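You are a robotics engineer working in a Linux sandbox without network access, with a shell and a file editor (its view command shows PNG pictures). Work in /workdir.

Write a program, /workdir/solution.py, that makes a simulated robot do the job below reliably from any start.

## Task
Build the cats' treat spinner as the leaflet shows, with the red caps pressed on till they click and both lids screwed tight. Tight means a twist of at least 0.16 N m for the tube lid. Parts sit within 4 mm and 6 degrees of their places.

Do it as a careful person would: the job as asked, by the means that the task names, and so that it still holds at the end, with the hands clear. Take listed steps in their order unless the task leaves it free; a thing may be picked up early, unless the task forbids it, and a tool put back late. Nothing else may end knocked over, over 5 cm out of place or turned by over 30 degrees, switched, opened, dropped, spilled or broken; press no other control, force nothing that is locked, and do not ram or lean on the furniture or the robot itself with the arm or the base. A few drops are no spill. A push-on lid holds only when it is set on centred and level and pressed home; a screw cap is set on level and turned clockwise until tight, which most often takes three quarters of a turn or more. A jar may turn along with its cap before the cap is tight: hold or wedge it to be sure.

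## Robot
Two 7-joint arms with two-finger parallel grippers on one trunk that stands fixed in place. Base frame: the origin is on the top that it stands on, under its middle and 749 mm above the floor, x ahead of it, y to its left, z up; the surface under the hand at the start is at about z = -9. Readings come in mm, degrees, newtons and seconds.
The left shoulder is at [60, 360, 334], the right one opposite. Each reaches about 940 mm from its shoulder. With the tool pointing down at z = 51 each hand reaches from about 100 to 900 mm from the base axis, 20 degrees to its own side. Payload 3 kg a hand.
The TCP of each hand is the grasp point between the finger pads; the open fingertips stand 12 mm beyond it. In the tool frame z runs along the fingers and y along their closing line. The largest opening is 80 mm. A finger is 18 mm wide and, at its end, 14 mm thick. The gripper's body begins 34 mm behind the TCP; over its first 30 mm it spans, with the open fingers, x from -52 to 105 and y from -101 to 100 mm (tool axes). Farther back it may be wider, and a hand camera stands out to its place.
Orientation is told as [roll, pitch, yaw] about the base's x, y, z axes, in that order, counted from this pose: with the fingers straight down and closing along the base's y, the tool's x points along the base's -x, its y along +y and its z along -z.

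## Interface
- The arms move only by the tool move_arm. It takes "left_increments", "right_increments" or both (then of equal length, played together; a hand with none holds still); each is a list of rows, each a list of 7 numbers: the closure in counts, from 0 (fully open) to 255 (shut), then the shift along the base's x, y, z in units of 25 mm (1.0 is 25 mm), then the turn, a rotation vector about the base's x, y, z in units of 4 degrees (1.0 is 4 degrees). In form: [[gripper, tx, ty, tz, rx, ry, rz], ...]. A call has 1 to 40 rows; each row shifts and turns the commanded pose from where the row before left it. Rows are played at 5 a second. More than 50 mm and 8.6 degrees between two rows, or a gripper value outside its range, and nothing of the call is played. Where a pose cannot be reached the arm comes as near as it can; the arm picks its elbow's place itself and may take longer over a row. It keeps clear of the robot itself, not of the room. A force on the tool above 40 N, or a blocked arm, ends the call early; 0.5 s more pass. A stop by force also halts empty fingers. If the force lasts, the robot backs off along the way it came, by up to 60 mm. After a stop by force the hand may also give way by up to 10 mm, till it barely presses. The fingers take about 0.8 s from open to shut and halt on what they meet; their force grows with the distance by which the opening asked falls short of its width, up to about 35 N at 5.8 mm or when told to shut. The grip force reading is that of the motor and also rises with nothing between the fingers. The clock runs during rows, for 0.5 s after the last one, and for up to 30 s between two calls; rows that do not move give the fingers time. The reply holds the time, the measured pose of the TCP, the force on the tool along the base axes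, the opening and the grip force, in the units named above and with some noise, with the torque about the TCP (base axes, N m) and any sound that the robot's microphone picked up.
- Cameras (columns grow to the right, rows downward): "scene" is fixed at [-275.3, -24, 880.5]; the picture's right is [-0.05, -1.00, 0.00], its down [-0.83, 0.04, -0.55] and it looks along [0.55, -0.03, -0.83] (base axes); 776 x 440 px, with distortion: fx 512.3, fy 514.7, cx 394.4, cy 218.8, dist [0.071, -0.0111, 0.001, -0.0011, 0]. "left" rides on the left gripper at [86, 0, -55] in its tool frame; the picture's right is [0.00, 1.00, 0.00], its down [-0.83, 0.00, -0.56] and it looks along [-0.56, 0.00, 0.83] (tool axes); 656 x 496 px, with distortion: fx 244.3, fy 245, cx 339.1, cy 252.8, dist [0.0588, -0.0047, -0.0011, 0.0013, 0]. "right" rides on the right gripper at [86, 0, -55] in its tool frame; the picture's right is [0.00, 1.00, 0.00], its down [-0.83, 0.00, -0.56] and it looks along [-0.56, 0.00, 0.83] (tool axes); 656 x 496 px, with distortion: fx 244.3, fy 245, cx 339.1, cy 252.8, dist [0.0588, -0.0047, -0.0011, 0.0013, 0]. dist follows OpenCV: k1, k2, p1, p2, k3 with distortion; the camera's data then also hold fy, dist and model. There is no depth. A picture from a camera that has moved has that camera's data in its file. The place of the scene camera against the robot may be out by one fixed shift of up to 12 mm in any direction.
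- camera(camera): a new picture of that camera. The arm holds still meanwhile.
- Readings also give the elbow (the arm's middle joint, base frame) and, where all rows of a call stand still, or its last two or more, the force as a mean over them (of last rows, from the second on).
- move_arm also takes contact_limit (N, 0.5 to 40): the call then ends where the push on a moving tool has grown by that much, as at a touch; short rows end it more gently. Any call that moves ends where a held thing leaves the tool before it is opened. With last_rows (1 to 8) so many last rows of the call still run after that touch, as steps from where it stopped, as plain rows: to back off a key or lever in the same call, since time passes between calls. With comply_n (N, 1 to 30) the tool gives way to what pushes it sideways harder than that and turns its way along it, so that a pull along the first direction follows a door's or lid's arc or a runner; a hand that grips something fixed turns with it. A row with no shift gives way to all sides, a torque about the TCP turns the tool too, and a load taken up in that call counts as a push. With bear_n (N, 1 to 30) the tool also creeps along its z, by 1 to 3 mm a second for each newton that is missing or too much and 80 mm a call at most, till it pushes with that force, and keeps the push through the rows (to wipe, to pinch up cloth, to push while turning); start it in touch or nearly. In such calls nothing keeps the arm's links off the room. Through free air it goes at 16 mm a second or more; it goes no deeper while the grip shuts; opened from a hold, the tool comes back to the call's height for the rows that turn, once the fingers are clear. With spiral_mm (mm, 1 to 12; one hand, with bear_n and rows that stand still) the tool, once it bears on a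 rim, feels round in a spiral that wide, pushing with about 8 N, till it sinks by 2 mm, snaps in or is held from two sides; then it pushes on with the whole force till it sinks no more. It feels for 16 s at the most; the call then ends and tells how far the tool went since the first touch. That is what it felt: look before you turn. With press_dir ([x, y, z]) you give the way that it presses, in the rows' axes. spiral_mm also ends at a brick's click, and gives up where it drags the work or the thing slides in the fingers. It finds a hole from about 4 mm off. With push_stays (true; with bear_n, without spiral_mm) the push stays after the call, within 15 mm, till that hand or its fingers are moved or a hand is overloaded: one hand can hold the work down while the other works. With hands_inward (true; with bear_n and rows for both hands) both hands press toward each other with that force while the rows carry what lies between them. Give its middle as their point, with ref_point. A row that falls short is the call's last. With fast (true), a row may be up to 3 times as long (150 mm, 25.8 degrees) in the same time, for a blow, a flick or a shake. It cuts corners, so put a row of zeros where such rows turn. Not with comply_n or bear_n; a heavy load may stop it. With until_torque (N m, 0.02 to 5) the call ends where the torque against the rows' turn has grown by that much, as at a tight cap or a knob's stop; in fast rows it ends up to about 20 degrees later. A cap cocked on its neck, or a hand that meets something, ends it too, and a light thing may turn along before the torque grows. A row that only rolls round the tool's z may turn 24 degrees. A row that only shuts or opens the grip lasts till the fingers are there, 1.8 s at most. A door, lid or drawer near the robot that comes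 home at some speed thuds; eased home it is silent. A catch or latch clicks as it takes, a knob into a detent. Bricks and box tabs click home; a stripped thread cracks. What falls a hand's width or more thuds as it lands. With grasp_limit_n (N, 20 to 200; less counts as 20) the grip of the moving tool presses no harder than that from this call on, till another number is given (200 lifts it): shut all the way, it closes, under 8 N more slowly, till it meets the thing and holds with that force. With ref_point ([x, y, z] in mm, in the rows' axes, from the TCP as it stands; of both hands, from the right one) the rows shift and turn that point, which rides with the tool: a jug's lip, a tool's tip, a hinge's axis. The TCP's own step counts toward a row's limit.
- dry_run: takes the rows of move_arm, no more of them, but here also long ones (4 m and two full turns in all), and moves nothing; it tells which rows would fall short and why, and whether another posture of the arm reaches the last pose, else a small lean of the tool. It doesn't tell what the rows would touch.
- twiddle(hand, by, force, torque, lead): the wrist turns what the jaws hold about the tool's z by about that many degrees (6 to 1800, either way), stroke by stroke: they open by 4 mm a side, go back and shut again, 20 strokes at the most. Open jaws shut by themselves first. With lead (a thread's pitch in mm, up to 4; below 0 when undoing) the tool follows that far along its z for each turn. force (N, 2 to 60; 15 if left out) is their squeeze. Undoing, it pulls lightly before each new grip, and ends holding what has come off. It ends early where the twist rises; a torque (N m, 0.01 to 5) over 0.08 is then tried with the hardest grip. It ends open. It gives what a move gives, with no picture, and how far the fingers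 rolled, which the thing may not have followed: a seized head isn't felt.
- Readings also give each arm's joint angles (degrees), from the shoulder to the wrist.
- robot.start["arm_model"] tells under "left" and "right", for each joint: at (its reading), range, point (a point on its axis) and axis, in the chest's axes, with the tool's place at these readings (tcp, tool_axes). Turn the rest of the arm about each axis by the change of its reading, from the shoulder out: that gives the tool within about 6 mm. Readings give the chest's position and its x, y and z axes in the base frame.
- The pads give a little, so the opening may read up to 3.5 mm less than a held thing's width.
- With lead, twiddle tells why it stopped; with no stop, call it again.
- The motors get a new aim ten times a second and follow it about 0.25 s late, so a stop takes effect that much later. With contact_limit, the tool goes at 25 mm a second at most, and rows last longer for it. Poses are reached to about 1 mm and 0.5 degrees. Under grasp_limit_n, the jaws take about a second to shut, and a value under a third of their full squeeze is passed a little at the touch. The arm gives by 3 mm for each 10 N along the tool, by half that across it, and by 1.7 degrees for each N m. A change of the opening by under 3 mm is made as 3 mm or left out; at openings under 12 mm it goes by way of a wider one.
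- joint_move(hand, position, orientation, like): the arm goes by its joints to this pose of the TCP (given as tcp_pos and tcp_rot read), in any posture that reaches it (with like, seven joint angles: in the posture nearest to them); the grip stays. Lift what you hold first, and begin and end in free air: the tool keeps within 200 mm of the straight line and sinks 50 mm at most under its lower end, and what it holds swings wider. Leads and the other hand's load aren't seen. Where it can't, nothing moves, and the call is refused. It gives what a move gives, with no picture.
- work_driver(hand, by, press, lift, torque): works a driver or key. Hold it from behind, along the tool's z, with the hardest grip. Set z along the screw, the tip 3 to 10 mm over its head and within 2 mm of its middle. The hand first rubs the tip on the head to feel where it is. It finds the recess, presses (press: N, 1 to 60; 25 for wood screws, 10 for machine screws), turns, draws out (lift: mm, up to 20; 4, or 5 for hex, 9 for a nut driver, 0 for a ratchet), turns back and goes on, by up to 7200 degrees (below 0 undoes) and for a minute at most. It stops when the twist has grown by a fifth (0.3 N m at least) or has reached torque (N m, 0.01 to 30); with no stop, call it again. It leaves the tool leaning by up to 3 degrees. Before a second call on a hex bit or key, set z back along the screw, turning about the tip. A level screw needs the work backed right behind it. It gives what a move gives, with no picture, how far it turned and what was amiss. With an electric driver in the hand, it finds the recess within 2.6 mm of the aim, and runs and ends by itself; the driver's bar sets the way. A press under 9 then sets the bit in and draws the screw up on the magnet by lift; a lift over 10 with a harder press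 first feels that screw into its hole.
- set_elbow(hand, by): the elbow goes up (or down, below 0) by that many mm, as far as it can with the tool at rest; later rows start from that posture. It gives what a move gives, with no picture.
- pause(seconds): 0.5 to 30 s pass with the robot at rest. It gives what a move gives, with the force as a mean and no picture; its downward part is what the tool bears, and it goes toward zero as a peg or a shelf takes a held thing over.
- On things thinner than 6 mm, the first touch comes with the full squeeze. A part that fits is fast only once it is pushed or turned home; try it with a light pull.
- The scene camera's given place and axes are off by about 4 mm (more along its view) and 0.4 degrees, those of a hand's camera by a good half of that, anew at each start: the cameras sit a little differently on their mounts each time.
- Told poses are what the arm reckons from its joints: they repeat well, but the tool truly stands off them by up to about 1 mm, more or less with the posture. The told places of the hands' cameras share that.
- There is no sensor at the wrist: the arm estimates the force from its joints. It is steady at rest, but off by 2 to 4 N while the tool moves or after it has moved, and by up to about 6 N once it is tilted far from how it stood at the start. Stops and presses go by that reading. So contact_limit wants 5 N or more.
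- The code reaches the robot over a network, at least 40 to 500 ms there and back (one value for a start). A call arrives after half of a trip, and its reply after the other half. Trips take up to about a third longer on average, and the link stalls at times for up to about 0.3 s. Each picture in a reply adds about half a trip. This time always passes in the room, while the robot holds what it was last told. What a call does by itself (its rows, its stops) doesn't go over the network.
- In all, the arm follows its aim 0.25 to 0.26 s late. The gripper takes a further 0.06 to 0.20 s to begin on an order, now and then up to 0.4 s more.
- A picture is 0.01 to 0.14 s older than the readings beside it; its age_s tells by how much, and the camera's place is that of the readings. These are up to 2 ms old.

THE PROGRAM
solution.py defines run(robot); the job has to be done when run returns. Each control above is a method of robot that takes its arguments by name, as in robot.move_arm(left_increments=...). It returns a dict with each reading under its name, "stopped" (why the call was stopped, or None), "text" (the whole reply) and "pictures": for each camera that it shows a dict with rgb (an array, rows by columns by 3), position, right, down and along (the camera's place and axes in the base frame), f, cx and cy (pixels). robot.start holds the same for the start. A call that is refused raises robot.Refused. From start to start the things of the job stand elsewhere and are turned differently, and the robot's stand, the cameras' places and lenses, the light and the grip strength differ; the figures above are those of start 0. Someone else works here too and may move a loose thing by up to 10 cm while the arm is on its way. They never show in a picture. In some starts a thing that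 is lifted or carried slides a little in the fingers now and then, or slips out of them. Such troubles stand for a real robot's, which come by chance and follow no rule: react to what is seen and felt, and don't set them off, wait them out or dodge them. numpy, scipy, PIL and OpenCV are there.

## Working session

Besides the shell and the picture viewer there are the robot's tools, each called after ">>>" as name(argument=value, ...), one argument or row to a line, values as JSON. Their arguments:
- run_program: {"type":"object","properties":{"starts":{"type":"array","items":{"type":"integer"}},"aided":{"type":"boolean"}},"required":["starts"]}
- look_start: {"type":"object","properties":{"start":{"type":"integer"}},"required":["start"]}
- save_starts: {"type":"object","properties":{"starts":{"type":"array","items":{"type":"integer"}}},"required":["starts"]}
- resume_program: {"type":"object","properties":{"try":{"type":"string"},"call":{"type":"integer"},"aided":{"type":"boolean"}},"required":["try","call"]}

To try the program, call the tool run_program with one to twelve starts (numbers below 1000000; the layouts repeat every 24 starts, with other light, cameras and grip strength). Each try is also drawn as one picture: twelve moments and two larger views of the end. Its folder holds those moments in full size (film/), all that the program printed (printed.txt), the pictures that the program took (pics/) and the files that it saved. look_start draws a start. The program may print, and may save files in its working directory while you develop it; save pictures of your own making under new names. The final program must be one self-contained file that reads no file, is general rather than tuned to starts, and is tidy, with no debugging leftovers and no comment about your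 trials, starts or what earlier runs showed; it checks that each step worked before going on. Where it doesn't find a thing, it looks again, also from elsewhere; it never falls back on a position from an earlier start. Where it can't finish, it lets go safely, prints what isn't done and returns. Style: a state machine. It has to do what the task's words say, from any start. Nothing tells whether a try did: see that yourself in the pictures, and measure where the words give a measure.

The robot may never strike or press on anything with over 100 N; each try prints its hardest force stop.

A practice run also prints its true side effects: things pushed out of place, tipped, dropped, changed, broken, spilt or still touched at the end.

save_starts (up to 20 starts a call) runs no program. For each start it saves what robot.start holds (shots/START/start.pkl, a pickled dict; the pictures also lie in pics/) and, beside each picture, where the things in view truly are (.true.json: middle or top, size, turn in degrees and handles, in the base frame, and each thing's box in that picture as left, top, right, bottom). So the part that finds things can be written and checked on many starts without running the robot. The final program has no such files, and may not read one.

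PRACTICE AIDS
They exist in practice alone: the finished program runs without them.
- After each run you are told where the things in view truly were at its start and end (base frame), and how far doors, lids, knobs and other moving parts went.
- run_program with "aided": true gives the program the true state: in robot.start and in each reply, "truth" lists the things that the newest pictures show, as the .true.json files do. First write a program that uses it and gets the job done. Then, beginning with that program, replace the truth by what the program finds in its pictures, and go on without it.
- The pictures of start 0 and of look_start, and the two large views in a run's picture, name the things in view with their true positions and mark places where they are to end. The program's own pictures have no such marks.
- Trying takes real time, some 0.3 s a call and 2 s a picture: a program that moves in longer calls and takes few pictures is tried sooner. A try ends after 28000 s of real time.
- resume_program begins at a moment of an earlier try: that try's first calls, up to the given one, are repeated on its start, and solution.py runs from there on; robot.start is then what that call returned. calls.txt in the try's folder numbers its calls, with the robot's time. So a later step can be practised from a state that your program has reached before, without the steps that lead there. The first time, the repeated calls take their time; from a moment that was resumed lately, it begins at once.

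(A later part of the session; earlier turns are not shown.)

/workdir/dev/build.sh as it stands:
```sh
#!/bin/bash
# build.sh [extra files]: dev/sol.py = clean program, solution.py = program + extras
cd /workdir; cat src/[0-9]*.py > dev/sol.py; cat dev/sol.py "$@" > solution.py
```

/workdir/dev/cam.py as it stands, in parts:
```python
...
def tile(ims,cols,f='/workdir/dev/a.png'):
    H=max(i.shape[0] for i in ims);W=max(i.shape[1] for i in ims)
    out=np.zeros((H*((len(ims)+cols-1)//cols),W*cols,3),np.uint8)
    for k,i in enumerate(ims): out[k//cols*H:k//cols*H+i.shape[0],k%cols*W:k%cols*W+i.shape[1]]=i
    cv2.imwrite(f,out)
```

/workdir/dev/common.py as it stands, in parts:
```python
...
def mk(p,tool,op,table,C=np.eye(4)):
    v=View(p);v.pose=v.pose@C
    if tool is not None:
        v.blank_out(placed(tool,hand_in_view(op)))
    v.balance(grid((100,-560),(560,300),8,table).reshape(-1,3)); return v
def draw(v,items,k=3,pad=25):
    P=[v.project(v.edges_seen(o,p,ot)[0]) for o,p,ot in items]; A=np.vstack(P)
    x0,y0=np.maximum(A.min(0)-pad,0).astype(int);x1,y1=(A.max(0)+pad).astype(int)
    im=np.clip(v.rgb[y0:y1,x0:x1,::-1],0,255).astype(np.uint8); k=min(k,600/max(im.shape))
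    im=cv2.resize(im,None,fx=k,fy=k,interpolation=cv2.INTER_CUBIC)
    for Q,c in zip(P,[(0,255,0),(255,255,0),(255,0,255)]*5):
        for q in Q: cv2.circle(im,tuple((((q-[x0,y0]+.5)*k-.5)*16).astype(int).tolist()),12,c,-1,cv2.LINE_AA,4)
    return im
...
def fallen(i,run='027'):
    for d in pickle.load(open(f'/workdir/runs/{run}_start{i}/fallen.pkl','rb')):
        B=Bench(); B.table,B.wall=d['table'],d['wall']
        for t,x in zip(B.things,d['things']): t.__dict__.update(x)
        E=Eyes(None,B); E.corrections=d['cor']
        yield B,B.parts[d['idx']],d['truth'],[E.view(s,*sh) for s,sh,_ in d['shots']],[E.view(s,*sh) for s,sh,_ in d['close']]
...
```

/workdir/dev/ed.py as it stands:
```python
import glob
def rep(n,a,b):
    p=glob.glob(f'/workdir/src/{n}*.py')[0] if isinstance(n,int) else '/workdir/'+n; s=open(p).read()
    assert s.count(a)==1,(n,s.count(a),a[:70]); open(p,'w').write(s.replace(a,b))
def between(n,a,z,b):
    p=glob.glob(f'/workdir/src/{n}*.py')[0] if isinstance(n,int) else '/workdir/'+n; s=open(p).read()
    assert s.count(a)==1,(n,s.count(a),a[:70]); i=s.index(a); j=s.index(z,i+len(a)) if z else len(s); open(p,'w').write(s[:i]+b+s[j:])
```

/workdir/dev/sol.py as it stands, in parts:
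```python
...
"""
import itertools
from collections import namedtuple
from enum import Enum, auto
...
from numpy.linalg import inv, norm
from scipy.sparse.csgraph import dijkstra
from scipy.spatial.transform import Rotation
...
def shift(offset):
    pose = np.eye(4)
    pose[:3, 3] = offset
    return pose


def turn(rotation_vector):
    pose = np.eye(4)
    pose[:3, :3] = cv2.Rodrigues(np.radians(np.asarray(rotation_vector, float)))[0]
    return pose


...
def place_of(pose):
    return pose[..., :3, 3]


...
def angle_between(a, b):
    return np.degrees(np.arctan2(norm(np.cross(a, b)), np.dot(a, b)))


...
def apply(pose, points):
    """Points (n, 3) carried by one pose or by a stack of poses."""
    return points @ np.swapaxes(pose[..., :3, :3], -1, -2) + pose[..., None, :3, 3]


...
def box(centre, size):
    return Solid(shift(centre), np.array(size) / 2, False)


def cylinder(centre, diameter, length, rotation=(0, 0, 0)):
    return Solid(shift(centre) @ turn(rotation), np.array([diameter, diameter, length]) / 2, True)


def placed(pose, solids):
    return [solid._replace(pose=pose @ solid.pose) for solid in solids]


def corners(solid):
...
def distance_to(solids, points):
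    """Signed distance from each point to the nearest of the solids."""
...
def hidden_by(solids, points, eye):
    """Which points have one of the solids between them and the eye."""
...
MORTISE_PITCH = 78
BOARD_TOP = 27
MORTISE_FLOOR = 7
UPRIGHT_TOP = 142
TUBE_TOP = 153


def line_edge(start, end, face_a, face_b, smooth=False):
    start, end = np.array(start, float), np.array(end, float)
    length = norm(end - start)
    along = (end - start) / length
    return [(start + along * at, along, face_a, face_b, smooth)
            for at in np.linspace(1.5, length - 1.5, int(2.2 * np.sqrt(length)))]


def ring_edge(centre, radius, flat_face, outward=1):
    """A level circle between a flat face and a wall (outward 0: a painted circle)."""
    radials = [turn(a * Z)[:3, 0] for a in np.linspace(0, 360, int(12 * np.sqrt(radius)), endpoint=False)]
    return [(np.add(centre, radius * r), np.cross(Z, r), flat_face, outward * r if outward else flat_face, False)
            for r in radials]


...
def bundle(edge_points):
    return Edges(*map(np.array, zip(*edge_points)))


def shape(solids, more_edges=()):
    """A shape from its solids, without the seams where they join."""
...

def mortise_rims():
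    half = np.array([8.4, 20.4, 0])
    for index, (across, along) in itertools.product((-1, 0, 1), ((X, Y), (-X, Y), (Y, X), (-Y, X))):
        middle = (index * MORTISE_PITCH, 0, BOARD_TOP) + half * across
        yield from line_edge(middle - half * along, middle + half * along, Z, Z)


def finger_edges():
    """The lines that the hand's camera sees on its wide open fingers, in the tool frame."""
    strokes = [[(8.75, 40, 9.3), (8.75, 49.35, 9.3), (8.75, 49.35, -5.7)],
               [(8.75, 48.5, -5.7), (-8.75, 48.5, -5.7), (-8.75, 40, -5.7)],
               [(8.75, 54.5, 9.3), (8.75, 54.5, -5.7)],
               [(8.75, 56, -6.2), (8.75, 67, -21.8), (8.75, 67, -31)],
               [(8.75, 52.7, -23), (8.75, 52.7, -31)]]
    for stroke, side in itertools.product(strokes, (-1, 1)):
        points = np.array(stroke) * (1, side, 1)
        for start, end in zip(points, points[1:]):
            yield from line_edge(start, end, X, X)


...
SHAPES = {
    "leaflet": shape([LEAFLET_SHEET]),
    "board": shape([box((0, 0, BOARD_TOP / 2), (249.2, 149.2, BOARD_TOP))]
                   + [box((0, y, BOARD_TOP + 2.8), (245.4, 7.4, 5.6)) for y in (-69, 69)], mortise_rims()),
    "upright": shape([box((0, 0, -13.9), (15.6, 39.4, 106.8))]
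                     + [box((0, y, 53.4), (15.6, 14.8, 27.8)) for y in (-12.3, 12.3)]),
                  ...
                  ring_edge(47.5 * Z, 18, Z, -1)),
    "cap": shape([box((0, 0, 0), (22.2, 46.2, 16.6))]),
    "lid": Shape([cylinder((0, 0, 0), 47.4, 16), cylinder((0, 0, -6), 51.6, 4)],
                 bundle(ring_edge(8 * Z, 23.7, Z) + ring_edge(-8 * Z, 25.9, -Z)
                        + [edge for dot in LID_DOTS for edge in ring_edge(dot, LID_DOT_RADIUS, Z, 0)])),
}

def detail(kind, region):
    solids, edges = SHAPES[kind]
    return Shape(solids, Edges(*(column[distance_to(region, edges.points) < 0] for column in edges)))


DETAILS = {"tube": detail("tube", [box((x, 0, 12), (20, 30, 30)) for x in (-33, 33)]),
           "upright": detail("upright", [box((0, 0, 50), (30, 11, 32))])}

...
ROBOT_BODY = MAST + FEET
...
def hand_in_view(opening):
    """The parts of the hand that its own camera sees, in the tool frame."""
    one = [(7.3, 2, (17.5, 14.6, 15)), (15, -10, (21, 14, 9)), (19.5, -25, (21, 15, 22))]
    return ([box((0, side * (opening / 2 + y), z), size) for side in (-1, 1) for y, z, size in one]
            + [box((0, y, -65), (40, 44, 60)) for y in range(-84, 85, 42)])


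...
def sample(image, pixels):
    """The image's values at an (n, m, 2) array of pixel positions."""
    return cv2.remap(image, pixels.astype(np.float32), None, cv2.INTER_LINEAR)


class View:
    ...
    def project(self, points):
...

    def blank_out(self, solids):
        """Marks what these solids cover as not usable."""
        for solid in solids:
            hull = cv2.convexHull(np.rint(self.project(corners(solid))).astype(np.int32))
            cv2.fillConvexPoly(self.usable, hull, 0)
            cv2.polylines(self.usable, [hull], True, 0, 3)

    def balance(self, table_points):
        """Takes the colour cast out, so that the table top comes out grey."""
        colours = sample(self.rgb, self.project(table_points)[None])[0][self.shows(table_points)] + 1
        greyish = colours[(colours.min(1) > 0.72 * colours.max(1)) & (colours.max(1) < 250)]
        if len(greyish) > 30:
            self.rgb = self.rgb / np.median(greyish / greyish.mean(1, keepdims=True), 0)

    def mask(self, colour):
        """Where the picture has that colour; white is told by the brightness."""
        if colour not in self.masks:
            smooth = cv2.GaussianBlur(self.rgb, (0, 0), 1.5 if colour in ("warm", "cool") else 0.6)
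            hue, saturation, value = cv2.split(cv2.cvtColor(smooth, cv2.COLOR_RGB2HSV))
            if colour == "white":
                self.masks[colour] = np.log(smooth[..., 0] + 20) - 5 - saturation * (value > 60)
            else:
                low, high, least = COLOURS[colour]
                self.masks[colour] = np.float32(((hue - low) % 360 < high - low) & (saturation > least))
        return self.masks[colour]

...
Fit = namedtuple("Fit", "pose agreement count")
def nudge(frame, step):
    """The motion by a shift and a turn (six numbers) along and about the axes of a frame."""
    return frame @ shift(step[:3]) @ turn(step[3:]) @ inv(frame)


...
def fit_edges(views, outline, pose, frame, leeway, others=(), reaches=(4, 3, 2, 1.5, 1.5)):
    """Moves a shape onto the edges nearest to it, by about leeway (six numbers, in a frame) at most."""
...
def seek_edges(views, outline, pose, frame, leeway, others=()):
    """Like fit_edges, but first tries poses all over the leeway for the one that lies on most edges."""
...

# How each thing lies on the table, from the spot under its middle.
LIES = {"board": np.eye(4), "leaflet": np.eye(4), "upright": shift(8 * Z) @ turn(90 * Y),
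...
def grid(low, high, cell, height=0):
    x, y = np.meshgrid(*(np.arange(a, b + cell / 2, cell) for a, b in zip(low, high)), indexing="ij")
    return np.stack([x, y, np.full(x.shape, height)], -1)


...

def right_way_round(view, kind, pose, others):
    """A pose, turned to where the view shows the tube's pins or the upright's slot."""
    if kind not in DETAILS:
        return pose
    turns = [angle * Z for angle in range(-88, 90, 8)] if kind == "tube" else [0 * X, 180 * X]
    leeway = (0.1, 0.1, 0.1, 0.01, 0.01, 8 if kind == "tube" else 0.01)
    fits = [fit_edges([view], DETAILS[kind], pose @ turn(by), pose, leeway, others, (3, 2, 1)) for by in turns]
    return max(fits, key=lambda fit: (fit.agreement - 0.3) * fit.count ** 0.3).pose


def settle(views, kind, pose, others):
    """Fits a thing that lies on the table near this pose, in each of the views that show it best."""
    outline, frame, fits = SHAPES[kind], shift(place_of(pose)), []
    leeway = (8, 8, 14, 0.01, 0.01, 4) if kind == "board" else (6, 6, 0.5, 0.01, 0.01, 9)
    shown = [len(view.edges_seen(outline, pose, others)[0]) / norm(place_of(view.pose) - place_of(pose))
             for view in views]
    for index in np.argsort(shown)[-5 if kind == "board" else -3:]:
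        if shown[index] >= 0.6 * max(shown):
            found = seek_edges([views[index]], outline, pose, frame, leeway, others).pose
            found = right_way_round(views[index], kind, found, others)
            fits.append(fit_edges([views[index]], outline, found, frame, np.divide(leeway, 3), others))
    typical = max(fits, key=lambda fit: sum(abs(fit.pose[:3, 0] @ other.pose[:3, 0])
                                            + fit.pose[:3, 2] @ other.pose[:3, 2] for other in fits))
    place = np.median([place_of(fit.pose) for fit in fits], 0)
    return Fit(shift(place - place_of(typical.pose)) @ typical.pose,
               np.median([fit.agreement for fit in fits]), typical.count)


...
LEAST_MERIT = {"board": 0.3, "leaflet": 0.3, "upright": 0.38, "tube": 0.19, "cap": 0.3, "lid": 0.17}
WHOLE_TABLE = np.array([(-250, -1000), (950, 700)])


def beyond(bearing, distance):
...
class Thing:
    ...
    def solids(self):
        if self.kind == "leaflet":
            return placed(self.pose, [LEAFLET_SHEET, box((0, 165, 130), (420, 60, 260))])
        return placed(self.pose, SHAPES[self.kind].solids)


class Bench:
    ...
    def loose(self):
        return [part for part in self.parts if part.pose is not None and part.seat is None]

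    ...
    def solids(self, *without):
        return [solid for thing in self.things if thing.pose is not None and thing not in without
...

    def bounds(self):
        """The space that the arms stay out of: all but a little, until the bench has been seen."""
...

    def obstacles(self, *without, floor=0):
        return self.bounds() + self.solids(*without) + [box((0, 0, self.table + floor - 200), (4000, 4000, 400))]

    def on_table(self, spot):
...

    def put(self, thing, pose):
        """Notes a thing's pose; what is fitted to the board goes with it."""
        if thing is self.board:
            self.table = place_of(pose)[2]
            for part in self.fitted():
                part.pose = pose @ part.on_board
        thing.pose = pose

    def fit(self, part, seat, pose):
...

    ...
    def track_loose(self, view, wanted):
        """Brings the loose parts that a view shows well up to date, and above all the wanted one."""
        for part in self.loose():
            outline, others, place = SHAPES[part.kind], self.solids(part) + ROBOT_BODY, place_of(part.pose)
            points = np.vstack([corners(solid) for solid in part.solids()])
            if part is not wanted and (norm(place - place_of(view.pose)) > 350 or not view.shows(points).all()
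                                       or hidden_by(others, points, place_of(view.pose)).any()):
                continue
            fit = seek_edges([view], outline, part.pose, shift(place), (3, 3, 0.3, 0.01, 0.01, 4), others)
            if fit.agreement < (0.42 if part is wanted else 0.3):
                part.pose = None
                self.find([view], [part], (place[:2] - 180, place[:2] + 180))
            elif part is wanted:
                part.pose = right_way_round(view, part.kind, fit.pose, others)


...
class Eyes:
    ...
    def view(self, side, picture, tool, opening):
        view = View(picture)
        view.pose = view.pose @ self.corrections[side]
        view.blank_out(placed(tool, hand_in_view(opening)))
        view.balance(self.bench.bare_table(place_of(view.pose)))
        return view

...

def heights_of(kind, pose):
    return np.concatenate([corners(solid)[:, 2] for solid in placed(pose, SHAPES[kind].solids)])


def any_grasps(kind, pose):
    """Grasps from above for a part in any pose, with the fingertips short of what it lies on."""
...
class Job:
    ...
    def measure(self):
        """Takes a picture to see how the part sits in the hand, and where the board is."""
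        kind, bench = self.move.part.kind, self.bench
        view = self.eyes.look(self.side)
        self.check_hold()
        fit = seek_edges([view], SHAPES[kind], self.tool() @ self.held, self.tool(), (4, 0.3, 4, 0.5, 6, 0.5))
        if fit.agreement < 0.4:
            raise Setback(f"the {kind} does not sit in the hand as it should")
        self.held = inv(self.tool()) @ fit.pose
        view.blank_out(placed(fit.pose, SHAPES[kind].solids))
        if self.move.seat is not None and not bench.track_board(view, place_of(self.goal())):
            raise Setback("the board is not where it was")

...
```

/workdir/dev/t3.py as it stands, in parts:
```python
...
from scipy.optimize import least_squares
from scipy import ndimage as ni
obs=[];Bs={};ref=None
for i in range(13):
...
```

View /workdir/dev/a.png

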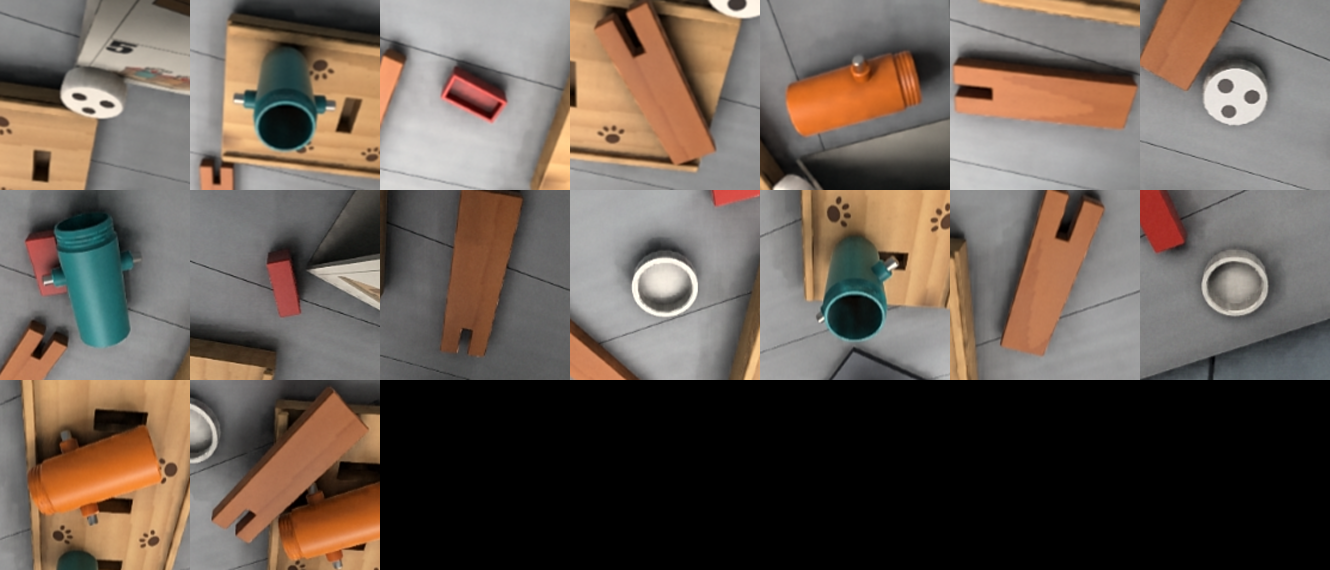

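```bash
cd /workdir/dev && cat > e.py <<'E'
from ed import *
between(20,'def mortise_rims():','def finger_edges',
'''def socket_rim(centre, face):
    """The rim of a hole that takes the end of an upright."""
    half, found = np.array([8.3, 20.3, 0]), []
    for across, along in ((X, Y), (-X, Y), (Y, X), (-Y, X)):
        found += line_edge(centre + half * (across - along), centre + half * (across + along), face, face)
    return found


''')
rep(20,''' for y in (-69, 69)], mortise_rims()),''',''' for y in (-69, 69)],
                   [edge for n in (-1, 0, 1) for edge in socket_rim((n * MORTISE_PITCH, 0, BOARD_TOP), Z)]),''')
rep(20,'(22.2, 46.2, 16.6))]),','(22.2, 46.2, 16.6))], socket_rim(-8.3 * Z, -Z)),')
rep(20,'ring_edge(-8 * Z, 25.9, -Z)\n','ring_edge(-8 * Z, 25.9, -Z) + ring_edge(-8 * Z, 20.6, -Z, -1)\n')
rep(20,'''MORTISE_FLOOR = 7
UPRIGHT_TOP = 142
TUBE_TOP = 153
''','')
rep(10,'import itertools\n','import copy\nimport itertools\n')
rep(10,'from scipy.sparse','from scipy import ndimage\nfrom scipy.sparse')
between(40,'    def blank_out(self','    def balance',
'''    def without(self, solids):
        """This view with what these solids cover marked as not usable."""
        view = copy.copy(self)
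        view.usable = self.usable.copy()
        for solid in solids:
            hull = cv2.convexHull(np.rint(self.project(corners(solid))).astype(np.int32))
            cv2.fillConvexPoly(view.usable, hull, 0)
            cv2.polylines(view.usable, [hull], True, 0, 3)
        return view

''')
rep(40,'''            else:
                low, high, least''','''            elif colour == "bright":
                level = np.uint8(np.clip(100 * self.mask("white") + 180, 0, 255))
                self.masks[colour] = np.clip(np.float32(level) / 12 - cv2.medianBlur(level, 121) / 12 - 0.5, 0, 1,
                                             dtype=np.float32) * (saturation < 0.2)
            else:
                low, high, least''')
rep(65,'''        view.blank_out(placed(tool, hand_in_view(opening)))
''','''        view = view.without(placed(tool, hand_in_view(opening)))
''')
rep(80,'view.blank_out(placed(fit.pose, SHAPES[kind].solids))','view = view.without(placed(fit.pose, SHAPES[kind].solids))')
rep('dev/common.py','v.blank_out(placed(tool,hand_in_view(op)))','v=v.without(placed(tool,hand_in_view(op)))')
open('/workdir/src/52_fallen.py','w').write('''# ---------------------------------------------------------------- finding a part that lies anyhow

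# Turns that leave a part's rough shape as it is.
LOOKALIKES = {"upright": [0 * X, 180 * X], "tube": [0 * X, 180 * X], "lid": [0 * X, 180 * X],
              "cap": [angle * Y for angle in range(0, 360, 90)]}


def filling(kind):
    """Points spread through a part."""
    points = np.random.default_rng(0).uniform(-1, 1, (600, 3)) * np.abs(SHAPES[kind].edges.points).max(0)
    return points[distance_to(SHAPES[kind].solids, points) < 0]


def colour_share(views, colour, points, others):
    """For each point, the share of the views with a free sight of it that show the colour there."""
    shown, seen = [], []
    for view in views:
        pixels = view.project(points.reshape(-1, *points.shape[-2:]))
        seen.append(sample(view.usable, pixels).reshape(points.shape[:-1]) > 0)
        shown.append(sample(view.mask(colour), pixels).reshape(points.shape[:-1]) * seen[-1])
    likely = np.sum(shown, 0) > 0.9
    for view, in_sight in zip(views, seen):
        in_sight[likely] &= ~hidden_by(others, points[likely], place_of(view.pose))
    return np.sum(np.multiply(shown, seen), 0) / (np.sum(seen, 0) + 0.7)


def poses_in_colour(views, kind, colour, spot, others):
    """Some different poses near a spot in which a part best fills the space that shows its colour."""
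    cell, random, inside = 3, np.random.default_rng(0), filling(kind)
    reach = 1.6 * norm(inside, axis=1).max() + 10
    points = np.stack(np.meshgrid(*(np.arange(a - reach, a + reach, cell) for a in spot), indexing="ij"), -1)
    share = colour_share(views, colour, points, others) ** 3
    merit = ndimage.gaussian_filter(share - (distance_to(others, points) < -2), 0.7)

    def score(poses):
        cells = (apply(poses, inside) - points[0, 0, 0]) / cell
        return ndimage.map_coordinates(merit, cells.T, order=1).mean(0)

    poses = np.tile(np.eye(4), (60, 1, 1))
    poses[:, :3, :3] = Rotation.from_quat(random.normal(size=(len(poses), 4))).as_matrix()
    weights = np.float64(share.ravel()) ** 3 + 1e-12
    poses[:, :3, 3] = random.choice(points.reshape(-1, 3), len(poses), p=weights / weights.sum())
    for spread in np.geomspace(10, 1, 250):
        moved = poses.copy()
        moved[:, :3, :3] @= Rotation.from_rotvec(random.normal(0, spread / 30, (len(poses), 3))).as_matrix()
        moved[:, :3, 3] += random.normal(0, spread / 2, (len(poses), 3))
        poses = np.where((score(moved) > score(poses))[:, None, None], moved, poses)
    poses = poses[np.argsort(-score(poses))]
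    for _ in range(3):
        if len(poses) and score(poses[:1])[0] > 0.1:
            yield poses[0]
            apart = distance_to(placed(poses[0], SHAPES[kind].solids), apply(poses, inside)).max(1)
            poses = poses[(apart > 6) & (score(poses) > 0.85 * score(poses[:1]))]


def fit_freely(views, kind, pose, others):
    """Fits a part near this pose to all the views, and judges the fit in each of them."""
    outline = SHAPES[kind]
    for leeway in ((7, 7, 7, 12, 12, 12), (3, 3, 3, 5, 5, 5)):
        pose = seek_edges(views, outline, pose, pose, leeway, others).pose
        pose = right_way_round(views, kind, pose, others)
    pose = fit_edges(views, outline, pose, pose, (2, 2, 2, 3, 3, 3), others).pose
    fits = [fit_edges([view], outline, pose, pose, (0.7, 0.7, 0.7, 0.1, 0.1, 0.1), others, (2, 1.5)) for view in views]
    count = sum(fit.count for fit in fits)
    return Fit(pose, sum(fit.agreement * fit.count for fit in fits) / max(count, 1), count)


''')
between(50,'def right_way_round','def settle','''def right_way_round(views, kind, pose, others):
    """A pose, turned to where the views show the upright's slot, the tube's pins or the lid's dots."""
    if kind not in DETAILS:
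        return pose
    turns = [0 * X, 180 * X] if kind == "upright" else [angle * Z for angle in range(-88, 90, 8)]
    leeway = (0.1, 0.1, 0.1, 0.01, 0.01, 0.01 if kind == "upright" else 8)
    fits = [fit_edges(views, DETAILS[kind], pose @ turn(by), pose, leeway, others, (3, 2, 1)) for by in turns]
    return max(fits, key=lambda fit: (fit.agreement - 0.3) * fit.count ** 0.3).pose


''')
rep(50,'right_way_round(views[index], kind','right_way_round([views[index]], kind')
rep(55,'right_way_round(view, part.kind','right_way_round([view], part.kind')
rep(20,'''(30, 11, 32))])}''','''(30, 11, 32))]),
           "lid": detail("lid", [cylinder(8 * Z, 40, 2)])}''')
E
python e.py; ./build.sh; python -c "import numpy;print(numpy.__version__)"
cat > t31.py <<'E'
from common import *
ims=[]
for i in (1,12,19):
    for n,(B,part,t,sv,cv) in enumerate(fallen(i)):
        if not t or len(cv)<2: continue
        t0=time.time(); part.pose=None
        others=B.solids()+[box((0,0,B.table-200),(4000,4000,400))]
        alike=[s for x in B.things if x.pose is not None and x.colour==part.colour for s in x.solids()]+B.leaflet.solids()[:1]
        col='bright' if part.kind=='lid' else part.colour
        c=np.array(t['centre'])
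        ps=list(poses_in_colour([v.without(alike) for v in sv+cv],part.kind,col,c+[8,-8,5],others)); t1=time.time()
        fits=[fit_freely(cv,part.kind,p@turn(by),others) for p in ps for by in LOOKALIKES[part.kind]]
        fits.sort(key=lambda f:-(f.agreement-.35)*f.count)
        print(i,n,part.kind,t['tilt'],'%.0f+%.0fs'%(t1-t0,time.time()-t1),[np.rint(place_of(p)-c) for p in ps])
        print('     ',*['%s t%d %.2f/%d;'%(np.round(place_of(f.pose)-c,1),round(angle_between(f.pose[:3,2],Z)),f.agreement,f.count) for f in fits[:4]])
        if fits: ims.append(cv2.resize(draw(cv[0],[(SHAPES[part.kind],fits[0].pose,others)]),(200,200)))
tile(ims,8)
E
OMP_NUM_THREADS=1 python t31.py
```

```text
2.3.5
1 0 lid 35 1+6s [array([-7.,  0., -1.]), array([-6.,  1.,  4.])]
      [0.8 2.4 0.7] t144 0.44/746; [-6.2 -0.5  4.4] t124 0.35/715; [-3.9  1.7  1.8] t59 0.32/797; [-10.2   0.2  -4.5] t73 0.21/718;
1 1 tube 0 4+19s [array([ 1., -0.,  9.]), array([ 0., -0.,  7.]), array([-1.,  0.,  6.])]
      [ 0.2 -0.1 -0.9] t0 0.70/1487; [ 0.2 -0.1 -0.9] t0 0.70/1487; [ 0.2 -0.1 -0.9] t0 0.70/1487; [ 0.4 -0.  -8.2] t179 0.37/1105;
1 2 cap 180 2+3s [array([-0., -0.,  4.])]
      [-0.5 -0.3 -1.5] t178 0.96/608; [-0.5 -0.2 -1.4] t2 0.93/344; [-0.6 -0.4 -4.1] t89 0.63/369; [-0.9 -0.4 -4.2] t89 0.63/370;
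1 3 upright 88 13+6s [array([0., 2., 1.]), array([1., 0., 4.]), array([-2., -4.,  6.])]
      [-0.4  0.6 -0.8] t88 0.89/1026; [-0.4  0.6 -0.8] t88 0.89/1026; [-0.4  0.6 -0.8] t88 0.89/1026; [-0.4  0.6 -0.8] t88 0.89/1026;
1 4 tube 90 3+8s [array([0., 0., 2.]), array([ 1., -0.,  2.]), array([ 1., -0.,  2.])]
      [-0.2  0.1 -1.3] t90 0.67/631; [-0.2  0.1 -1.3] t90 0.67/631; [-0.2  0.1 -1.3] t90 0.67/631; [-1.2 -0.4 -1.4] t88 0.44/753;
1 5 upright 90 9+6s [array([-1.,  1.,  4.]), array([-1.,  4.,  6.]), array([-4.,  7.,  5.])]
      [-0.8 -0.3 -1.4] t90 0.94/752; [-0.8 -0.3 -1.4] t90 0.94/752; [-0.8 -0.3 -1.4] t90 0.94/752; [-0.8 -0.3 -1.4] t90 0.94/752;
12 0 lid 0 2+9s [array([-1.,  1.,  6.]), array([ 0.,  2., 10.]), array([-6., -0., 11.])]
      [ 0.6  0.2 -0.3] t0 0.96/833; [ 0.6  0.2 -0.3] t0 0.95/832; [-0.2  0.4 -4. ] t171 0.45/611; [0.5 1.1 5.3] t154 0.32/720;
12 1 tube 90 4+18s [array([ 1., -1.,  6.]), array([ 1., -1.,  7.]), array([ 1., -1.,  8.])]
      [ 0.7  0.4 -2. ] t90 0.70/1384; [ 0.6  0.4 -2. ] t90 0.70/1386; [ 0.6  0.4 -2. ] t90 0.70/1389; [-0.1 -0.2 -2.1] t88 0.43/1289;
12 2 cap 90 2+6s [array([-0., -0.,  3.]), array([-0., -1.,  3.])]
      [-0.1  0.5 -1. ] t91 0.84/441; [-0.1  0.5 -1. ] t91 0.84/441; [ 0.2  0.2 -1. ] t91 0.83/443; [-1.2  1.5  0.9] t6 0.53/511;
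12 3 upright 90 10+5s [array([-2., -1.,  8.]), array([ 2., -0., 10.]), array([4., 2., 6.])]
      [ 0.2  0.4 -1.6] t90 0.96/537; [ 0.2  0.4 -1.6] t90 0.96/537; [ 0.6 -0.9  3.6] t90 0.48/684; [ 0.2 -1.1  3.7] t90 0.47/669;
19 0 lid 180 2+12s [array([ 4.,  7., 13.]), array([ 4.,  7., 14.]), array([ 4.,  5., 14.])]
      [ 0.6  1.  -0.4] t146 0.50/679; [ 0.9  1.  -0.6] t145 0.46/681; [1.9 3.8 3.2] t132 0.37/717; [ 0.6 -3.  12.3] t65 0.25/695;
19 1 tube 0 4+14s [array([-1.,  0.,  5.]), array([ 1., -2.,  5.]), array([-0., -2.,  4.])]
      [ 0.5  0.3 -0.7] t0 0.75/998; [ 0.5  0.3 -0.7] t0 0.75/998; [ 0.5  0.3 -0.7] t0 0.75/998; [ 0.6  0.3 -6.6] t179 0.42/725;
19 2 upright 90 11+6s [array([1., 1., 4.]), array([7., 2., 4.]), array([-6., -1.,  3.])]
      [ 0.2  0.5 -2.6] t90 0.94/747; [ 0.2  0.5 -2.6] t90 0.94/747; [ 0.2  0.5 -2.6] t90 0.94/747; [ 0.2  0.5 -2.6] t90 0.94/747;
19 4 tube 90 5+18s [array([0., 1., 1.]), array([-1.,  1.,  1.]), array([0., 0., 1.])]
      [-0.1  0.6 -2.5] t90 0.71/1355; [-0.1  0.6 -2.5] t90 0.70/1356; [-0.1  0.6 -2.5] t90 0.70/1356; [ 0.8  0.1 -2.5] t87 0.44/1270;
19 5 upright 86 14+6s [array([-4.,  6.,  9.]), array([ 2.,  4., 10.]), array([6., 4., 8.])]
      [ 1.2  5.7 10.7] t86 0.33/944; [1.3 7.  9.1] t86 0.33/915; [ 1.2  5.7 10.7] t86 0.33/944; [1.4 7.  9. ] t86 0.33/913;
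```

View /workdir/dev/a.png

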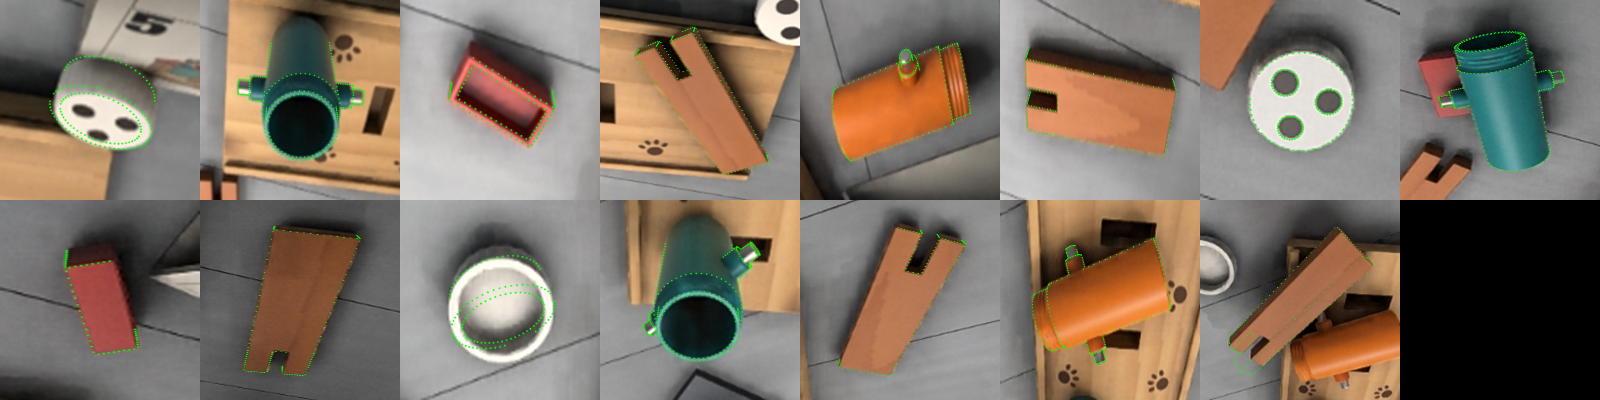

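```bash
cd /workdir/dev && cat > e.py <<'E'
from ed import *
between(52,'# Turns that leave','def colour_share','''# Changes of pose that leave the space with a part's colour about as it is.
LOOKALIKES = {"upright": [np.eye(4)], "tube": [np.eye(4), turn(180 * X)],
              "cap": [turn(angle * Y) for angle in range(0, 360, 90)],
              "lid": [shift(rise * Z) @ turn(angle * X) for rise in (0, 16) for angle in (0, 180)]}


def coloured_points(kind):
    """Points of a part that show its colour from every side; for the lid, a ring on its bright face."""
    if kind == "lid":
        return bundle(ring_edge(8 * Z, 22, Z)).points
    points = np.random.default_rng(0).uniform(-1, 1, (400, 3)) * np.abs(SHAPES[kind].edges.points).max(0)
    return points[distance_to(SHAPES[kind].solids, points) < 0]


''')
rep(52,'''    cell, random, inside = 3, np.random.default_rng(0), filling(kind)
    reach = 1.6 * norm(inside, axis=1).max() + 10
    points = np.stack(np.meshgrid(*(np.arange(a - reach, a + reach, cell) for a in spot), indexing="ij"), -1)
''','''    random, inside = np.random.default_rng(0), coloured_points(kind)
    cell = norm(inside, axis=1).max() / 20 + 0.6
    points = spot + cell * np.moveaxis(np.mgrid[-30:30, -30:30, -30:30], 0, -1)
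''')
rep(52,'''    share = colour_share(views, colour, points, others) ** 3
    merit = ndimage.gaussian_filter(share - (distance_to(others, points) < -2), 0.7)
''','''    share = colour_share(views, colour, points, others[:-1]) ** 3
    merit = ndimage.gaussian_filter(share, 0.6) + (distance_to(others, points).clip(-8, -2) + 2) / 4
''')
rep(52,'np.float64(share.ravel()) ** 3','merit.ravel().clip(0) ** 3')
E
python e.py; ./build.sh; sed -i 's/p@turn(by)/p@by/' t31.py
OMP_NUM_THREADS=1 python t31.py
```

```text
1 0 lid 35 3+7s [array([-10.,  -1.,  12.])]
      [-0.7  0.4 -0.6] t35 0.96/986; [0.8 2.5 0.7] t144 0.44/744; [-6.2 -0.6  4.3] t124 0.35/713; [-11.2  -0.7   9.9] t38 0.24/995;
1 1 tube 0 4+19s [array([ 1., -2.,  4.]), array([ 0., -2.,  5.]), array([-0., -1.,  5.])]
      [ 0.2 -0.1 -0.9] t0 0.70/1487; [ 0.2 -0.1 -0.9] t0 0.70/1487; [ 0.2 -0.1 -0.9] t0 0.70/1487; [ 0.4 -0.  -8.5] t179 0.39/1104;
1 2 cap 180 5+10s [array([0., 0., 1.]), array([ 0., -2.,  2.]), array([ 0., -2.,  7.])]
      [-0.5 -0.3 -1.5] t178 0.96/608; [-0.5 -0.3 -1.5] t178 0.96/608; [-0.5 -0.3 -1.5] t178 0.96/608; [-0.5 -0.2 -1.4] t2 0.93/344;
1 3 upright 88 6+4s [array([1., 1., 3.]), array([0., 2., 6.]), array([-4., -3.,  3.])]
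      [-0.4  0.6 -0.8] t88 0.89/1026; [-0.4  0.6 -0.8] t88 0.89/1026; [-0.4  0.6 -0.8] t88 0.89/1026;
1 4 tube 90 3+11s [array([-0., -0., -1.]), array([ 1., -1., -1.]), array([ 1.,  0., -3.])]
      [-0.2  0.1 -1.3] t90 0.67/631; [-0.2  0.1 -1.3] t90 0.67/631; [-0.2  0.1 -1.3] t90 0.67/631; [-1.2 -0.4 -1.2] t88 0.45/732;
1 5 upright 90 5+3s [array([-1.,  2.,  1.]), array([-1.,  1.,  3.]), array([2., 2., 9.])]
      [-0.8 -0.3 -1.4] t90 0.94/752; [-0.8 -0.3 -1.4] t90 0.94/752; [ 3.2  1.5 22. ] t89 0.31/948;
12 0 lid 0 7+9s [array([-3.,  0., 13.])]
      [ 0.6  0.2 -0.3] t0 0.95/832; [-0.3  0.4 -4. ] t171 0.44/612; [-0.9  0.8  6.7] t160 0.38/725; [-2.7  0.7 11.2] t10 0.27/982;
12 1 tube 90 4+19s [array([ 2., -1.,  4.]), array([ 1., -2.,  3.]), array([ 2., -1.,  5.])]
      [ 0.7  0.4 -2. ] t90 0.70/1386; [ 0.7  0.4 -2. ] t90 0.70/1384; [ 0.7  0.4 -2. ] t90 0.70/1382; [-0.1 -0.2 -2.1] t88 0.43/1289;
12 2 cap 90 5+6s [array([-0., -0.,  1.]), array([-3., -2.,  8.])]
      [-0.1  0.5 -0.9] t91 0.84/443; [ 0.2  0.2 -1. ] t91 0.83/443; [-1.3  1.6  1. ] t6 0.52/503; [  8.8   7.7 -12.8] t91 0.60/321;
12 3 upright 90 4+2s [array([-2.,  1.,  4.]), array([-3., -0.,  2.]), array([-1.,  0.,  6.])]
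      [ 0.2  0.4 -1.6] t90 0.96/537; [ 0.2  0.4 -1.6] t90 0.96/537; [ 0.2 -1.1  3.7] t90 0.47/669;
19 0 lid 180 7+8s [array([-1., -1., -1.])]
      [ 0.1 -0.2 -2.2] t178 0.77/619; [ 0.1 -0.2 -2.2] t178 0.77/617; [-0.2  0.6  1.3] t8 0.43/936; [ 1.  -0.1  1.3] t5 0.42/942;
19 1 tube 0 3+12s [array([ 3., -2.,  3.]), array([ 0., -2.,  5.]), array([-1., -2.,  4.])]
      [ 0.5  0.3 -0.7] t0 0.76/995; [ 0.5  0.3 -0.7] t0 0.75/995; [ 0.5  0.3 -0.7] t0 0.75/998; [ 0.6  0.3 -6.7] t179 0.42/725;
19 2 upright 90 4+3s [array([1., 1., 3.]), array([ 2., -1., -0.]), array([2., 0., 7.])]
      [ 0.2  0.5 -2.6] t90 0.94/747; [ 0.2  0.5 -2.6] t90 0.94/747; [ 0.8 -0.8  2.4] t89 0.49/1001;
19 4 tube 90 4+17s [array([1., 1., 1.]), array([0., 1., 1.]), array([-1.,  0.,  1.])]
      [-0.1  0.6 -2.5] t90 0.71/1355; [-0.1  0.6 -2.5] t90 0.71/1354; [-0.1  0.6 -2.5] t90 0.71/1355; [ 0.8  0.1 -2.5] t87 0.43/1300;
19 5 upright 86 5+3s [array([ 2.,  4., 10.]), array([4., 3., 8.]), array([-7.,  6., 12.])]
      [1.2 7.  9.1] t86 0.33/915; [ 2.8 11.9 12.1] t87 0.31/957; [-1.   3.9 16. ] t92 0.28/945;
```

View /workdir/dev/a.png

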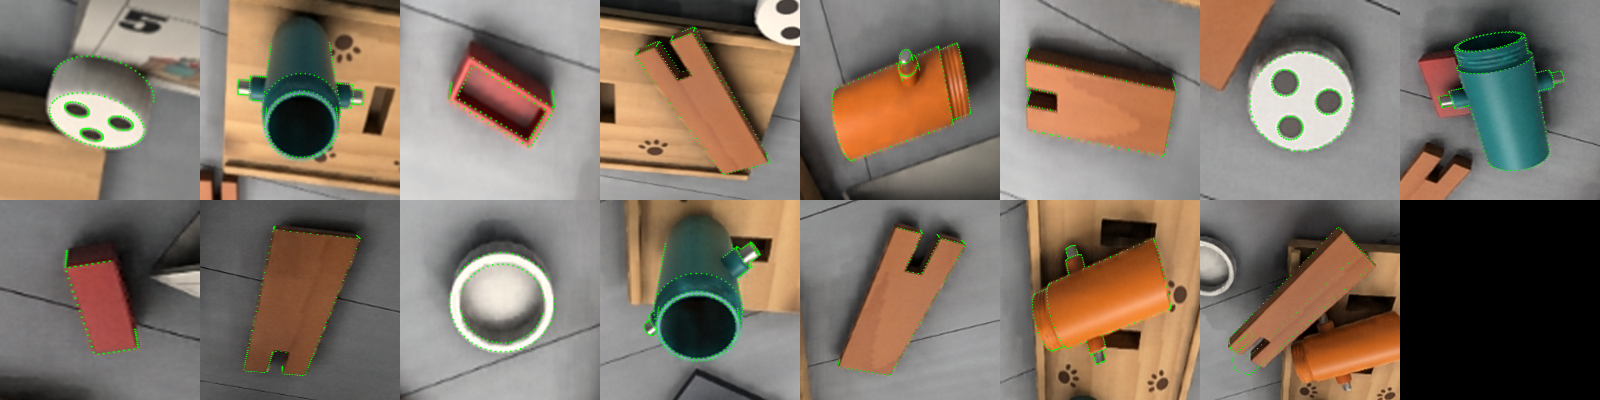

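```bash
cd /workdir/dev && cat > e.py <<'E'
from ed import *
rep(52,'colour_share(views, colour, points, others[:-1])','colour_share(views, colour, points, others)')
rep(52,'def poses_in_colour','''def coloured_spots(views, colour, table, others):
    """The spots on the table, or on what stands on it, that most look like something of that colour."""
    points = np.array([grid(*WHOLE_TABLE, 7, table + height) for height in (13, 28, 42, 70, 100, 130, 148, 162)])
    share = colour_share(views, colour, points, others) ** 2
    merit = ndimage.gaussian_filter(share, (0, 1.3, 1.3)) - ndimage.gaussian_filter(share, (0, 9, 9))
    points, merit = points[merit > 0.03], merit[merit > 0.03]
    distance = distance_to(others, points)
    merit *= (distance > 0) & (distance < 50) & (distance_to(ROBOT_BODY, points) > 8)
    while merit.any():
        spot = points[merit.argmax()]
        close = norm(points - spot, axis=1) < 75
        yield np.average(points[close], 0, merit[close] ** 3)
        merit[close] = 0


def poses_in_colour''')
rep(55,'WHOLE_TABLE = np.array([(-250, -1000), (950, 700)])\n','')
rep(50,'# How each thing lies','WHOLE_TABLE = np.array([(-250, -1000), (950, 700)])\n\n# How each thing lies')
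rep(55,'''    def obstacles(self, *without, floor=0):
        return self.bounds() + self.solids(*without) + [box((0, 0, self.table + floor - 200), (4000, 4000, 400))]
''','''    def ground(self, rise=0):
        return [box((0, 0, self.table + rise - 200), (4000, 4000, 400))]

    def obstacles(self, *without, floor=0):
        return self.bounds() + self.solids(*without) + self.ground(floor)
''')
rep(55,'    def put(self','''    def unexplained(self, views, part):
        """The views without the known things of a part's colour, and the colour to look for in them."""
        alike = [solid for other in self.parts if other.pose is not None and other.colour == part.colour
                 for solid in other.solids()] + self.leaflet.solids()[:1]
        return [view.without(alike) for view in views], "bright" if part.kind == "lid" else part.colour

    def likely_spots(self, views, part):
        spots = coloured_spots(*self.unexplained(views, part), self.table, self.solids() + self.ground())
        return (spot for spot in spots if distance_to(self.bounds()[:1], spot) > -10)

    def find_fallen(self, far_views, close_views, part, spot):
        """Looks for a part in any pose near a spot, and notes its pose if it is there."""
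        others = self.solids() + ROBOT_BODY
        views, colour = self.unexplained(far_views + close_views, part)
        fits = [fit_freely(close_views, part.kind, pose @ change, others)
                for pose in poses_in_colour(views, part.kind, colour, spot, others + self.ground())
                for change in LOOKALIKES[part.kind]]
        fits = [fit for fit in fits if fit.agreement > 0.5 and fit.count > 60 and self.gap_under(part, fit.pose) > -7]
        if fits:
            part.pose = self.rested(part, max(fits, key=lambda fit: (fit.agreement - 0.4) * fit.count).pose)

    def gap_under(self, part, pose):
        """The least gap between a part in that pose and the things that it could lie on."""
        return distance_to(self.solids(part) + self.ground(), apply(pose, SHAPES[part.kind].edges.points)).min()

    def rested(self, part, pose):
        """A pose, set exactly level and onto the table or the board where it nearly is so."""
        axis = max(np.vstack([pose[:3, :3].T, -pose[:3, :3].T]), key=lambda axis: axis[2])
        level = nudge(shift(place_of(pose)), [0, 0, 0, *np.degrees(np.cross(axis, Z))]) @ pose
        if np.abs(heights_of(part.kind, level) - heights_of(part.kind, pose)).max() < 1.6:
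            pose = level
        for support in (self.table, self.table + BOARD_TOP):
            gap = heights_of(part.kind, pose).min() - support
            if -5 < gap < 2.5:
                pose = shift(-gap * Z) @ pose
        return pose

    def put(self''')
s='''def heights_of(kind, pose):
    return np.concatenate([corners(solid)[:, 2] for solid in placed(pose, SHAPES[kind].solids)])


'''
rep(70,s,''); rep(20,'def detail(',s+'def detail(')
E
python e.py; ./build.sh
cat > t32.py <<'E'
from common import *
ims=[]
for i in map(int,sys.argv[1:]):
    got={}
    for n,(B,part,t,sv,cv) in enumerate(fallen(i)):
        for k,p in got.items(): B.parts[k].pose=p
        t0=time.time(); part.pose=None; c=np.array(t['centre']) if t else 0
        sp=list(itertools.islice(B.likely_spots(sv,part),5)); t1=time.time()
        if len(cv)>1: B.find_fallen(sv,cv,part,min(sp,key=lambda s:norm(s-c)))
        print(i,n,part.kind,t and t['tilt'],'%.0f+%.0fs'%(t1-t0,time.time()-t1),*[np.rint(s-c) for s in sp],'=>',part.pose is not None and (place_of(part.pose)-c,round(angle_between(part.pose[:3,2],Z))))
        if part.pose is not None: got[B.parts.index(part)]=part.pose
E
export OMP_NUM_THREADS=1; python t32.py 1 12 > o1 2>&1 & python t32.py 19; wait; cat o1
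```

```text
19 0 lid 180 1+33s [-70. -50.  15.] [-233. -462.   13.] [-257.  525.   16.] [ 363. -649.   17.] [-328.  286.   29.] => False
19 1 tube 0 0+21s [  2.  -0. -26.] [ -8. -76. -43.] => (array([0.51, 0.31, 1.  ]), 0)
19 2 upright 90 0+12s [-19.  -0.  14.] [38. 14. 12.] [-465.  815.   19.] [-437.  768.   32.] [-630.  646.   19.] => (array([0.24, 0.55, 0.3 ]), 90)
19 3 lid 180 1+0s [ -69. -386.   14.] [-238. -800.   13.] [ 359. -986.   17.] [-261.  187.   16.] [-333.  -52.   29.] => False
19 4 tube 90 0+31s [-2.  2. -3.] [ 36. -24. -18.] [-347.  696.  -21.] [-517.  533.  -22.] [-622.  260.  -13.] => (array([-0.14,  0.56,  1.48]), 90)
19 5 upright 86 0+11s [18. -7.  1.] [-36.   2.  15.] [  5. -35.  59.] [-362.  643.  -14.] [-334.  596.   -1.] => (array([-0.74,  0.34,  0.97]), 86)
1 0 lid 35 1+34s [-274.   78.  -18.] [-609.  128.  -16.] [-657.  320.  -16.] [-436. -613.  -17.] [-426.  458.  -24.] => (array([-291.98,   83.47,  -23.63]), 144)
1 1 tube 0 0+32s [  2.  -1. -21.] [ 59. -30. -61.] [ 43.  47. -61.] => (array([ 0.23, -0.09, -0.29]), 0)
1 2 cap 180 0+18s [-3. -2. 14.] [  60. -594.   91.] [-13. -56.  61.] => (array([-0.54, -0.31, -0.49]), 180)
1 3 upright 88 0+12s [ 5. 11.  3.] [-30. -37.   6.] [ -1. 750.  -7.] [-443.  729.  -11.] [-167.  795.  -13.] => (array([-0.42,  0.58,  0.68]), 88)
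1 4 tube 90 0+15s [-6. -2.  5.] [46. 12. -4.] [-150.  659.    7.] [-586.  635.    6.] [-40. -66.  90.] => (array([-0.23,  0.04,  1.23]), 90)
1 5 upright 90 0+9s [  8. -16.  24.] [-14.  34.  23.] [190. 661.  21.] [-251.  639.   19.] [  0. 697.  18.] => False
12 0 lid 0 1+17s [-123.  446.   18.] [-0. -2. 14.] [ 621. -813.   17.] [-195. -298.   21.] [495.  16.  18.] => (array([0.62, 0.2 , 0.53]), 0)
12 1 tube 90 0+29s [-1. -3.  7.] [38. 33.  1.] => False
12 2 cap 90 0+17s [-4.  0. 12.] [-162.  251.   18.] [-179.  216.   60.] [-150. -288.   90.] => (array([0.07, 0.33, 0.63]), 90)
12 3 upright 90 0+7s [15. 10. 14.] [-40. -12.  13.] [-296.  893.   19.] [226. 927.  21.] [-17. 934.  20.] => (array([0.36, 0.41, 0.33]), 90)
12 4 lid None 1+0s [119. 473.  21.] [384. -17.  15.] [ 858. -783.   21.] [233. -70.  15.] [  45. -272.   23.] => False
12 5 tube None 0+0s [ 458. -309.   22.] [ 33. 582.  22.] [550. 610.  24.] [329. 627.  22.] [ 98. 581.  27.] => False
12 6 upright None 0+0s [ 560. -174.   26.] [ 458. -309.   23.] [ 566. -119.   27.] [ 529. -159.   66.] [ 38. 581.  22.] => False
```

```bash
cd /workdir/dev && cat > t33.py <<'E'
from common import *
ims=[]
for i,k in ((1,0),(19,0),(19,3)):
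    B,part,t,sv,cv=list(fallen(i))[k]; part.pose=None; c=np.array(t['centre'])
    print([(p.kind,np.rint(place_of(p.pose))) for p in B.loose() if p.kind=='lid'])
    vs,col=B.unexplained(sv,part)
    for v in sorted(vs,key=lambda v:norm(place_of(v.pose)-c))[:2]:
        im=v.rgb.clip(0,255).astype(np.uint8)[...,::-1].copy(); m=v.mask(col)*v.usable
        im[...,0]=im[...,0]*(1-m); im[...,2]=im[...,2]*(1-m); cv2.circle(im,tuple(v.project(c).astype(int).tolist()),22,(0,0,255)); ims.append(cv2.resize(im,None,fx=.8,fy=.8))
tile(ims[::2]+ims[1::2],3)
E
python t33.py
```

```text
[('lid', array([ 276., -278.,    4.]))]
[('lid', array([ 617., -334.,   -1.]))]
[('lid', array([371., -16.,  -1.]))]
```

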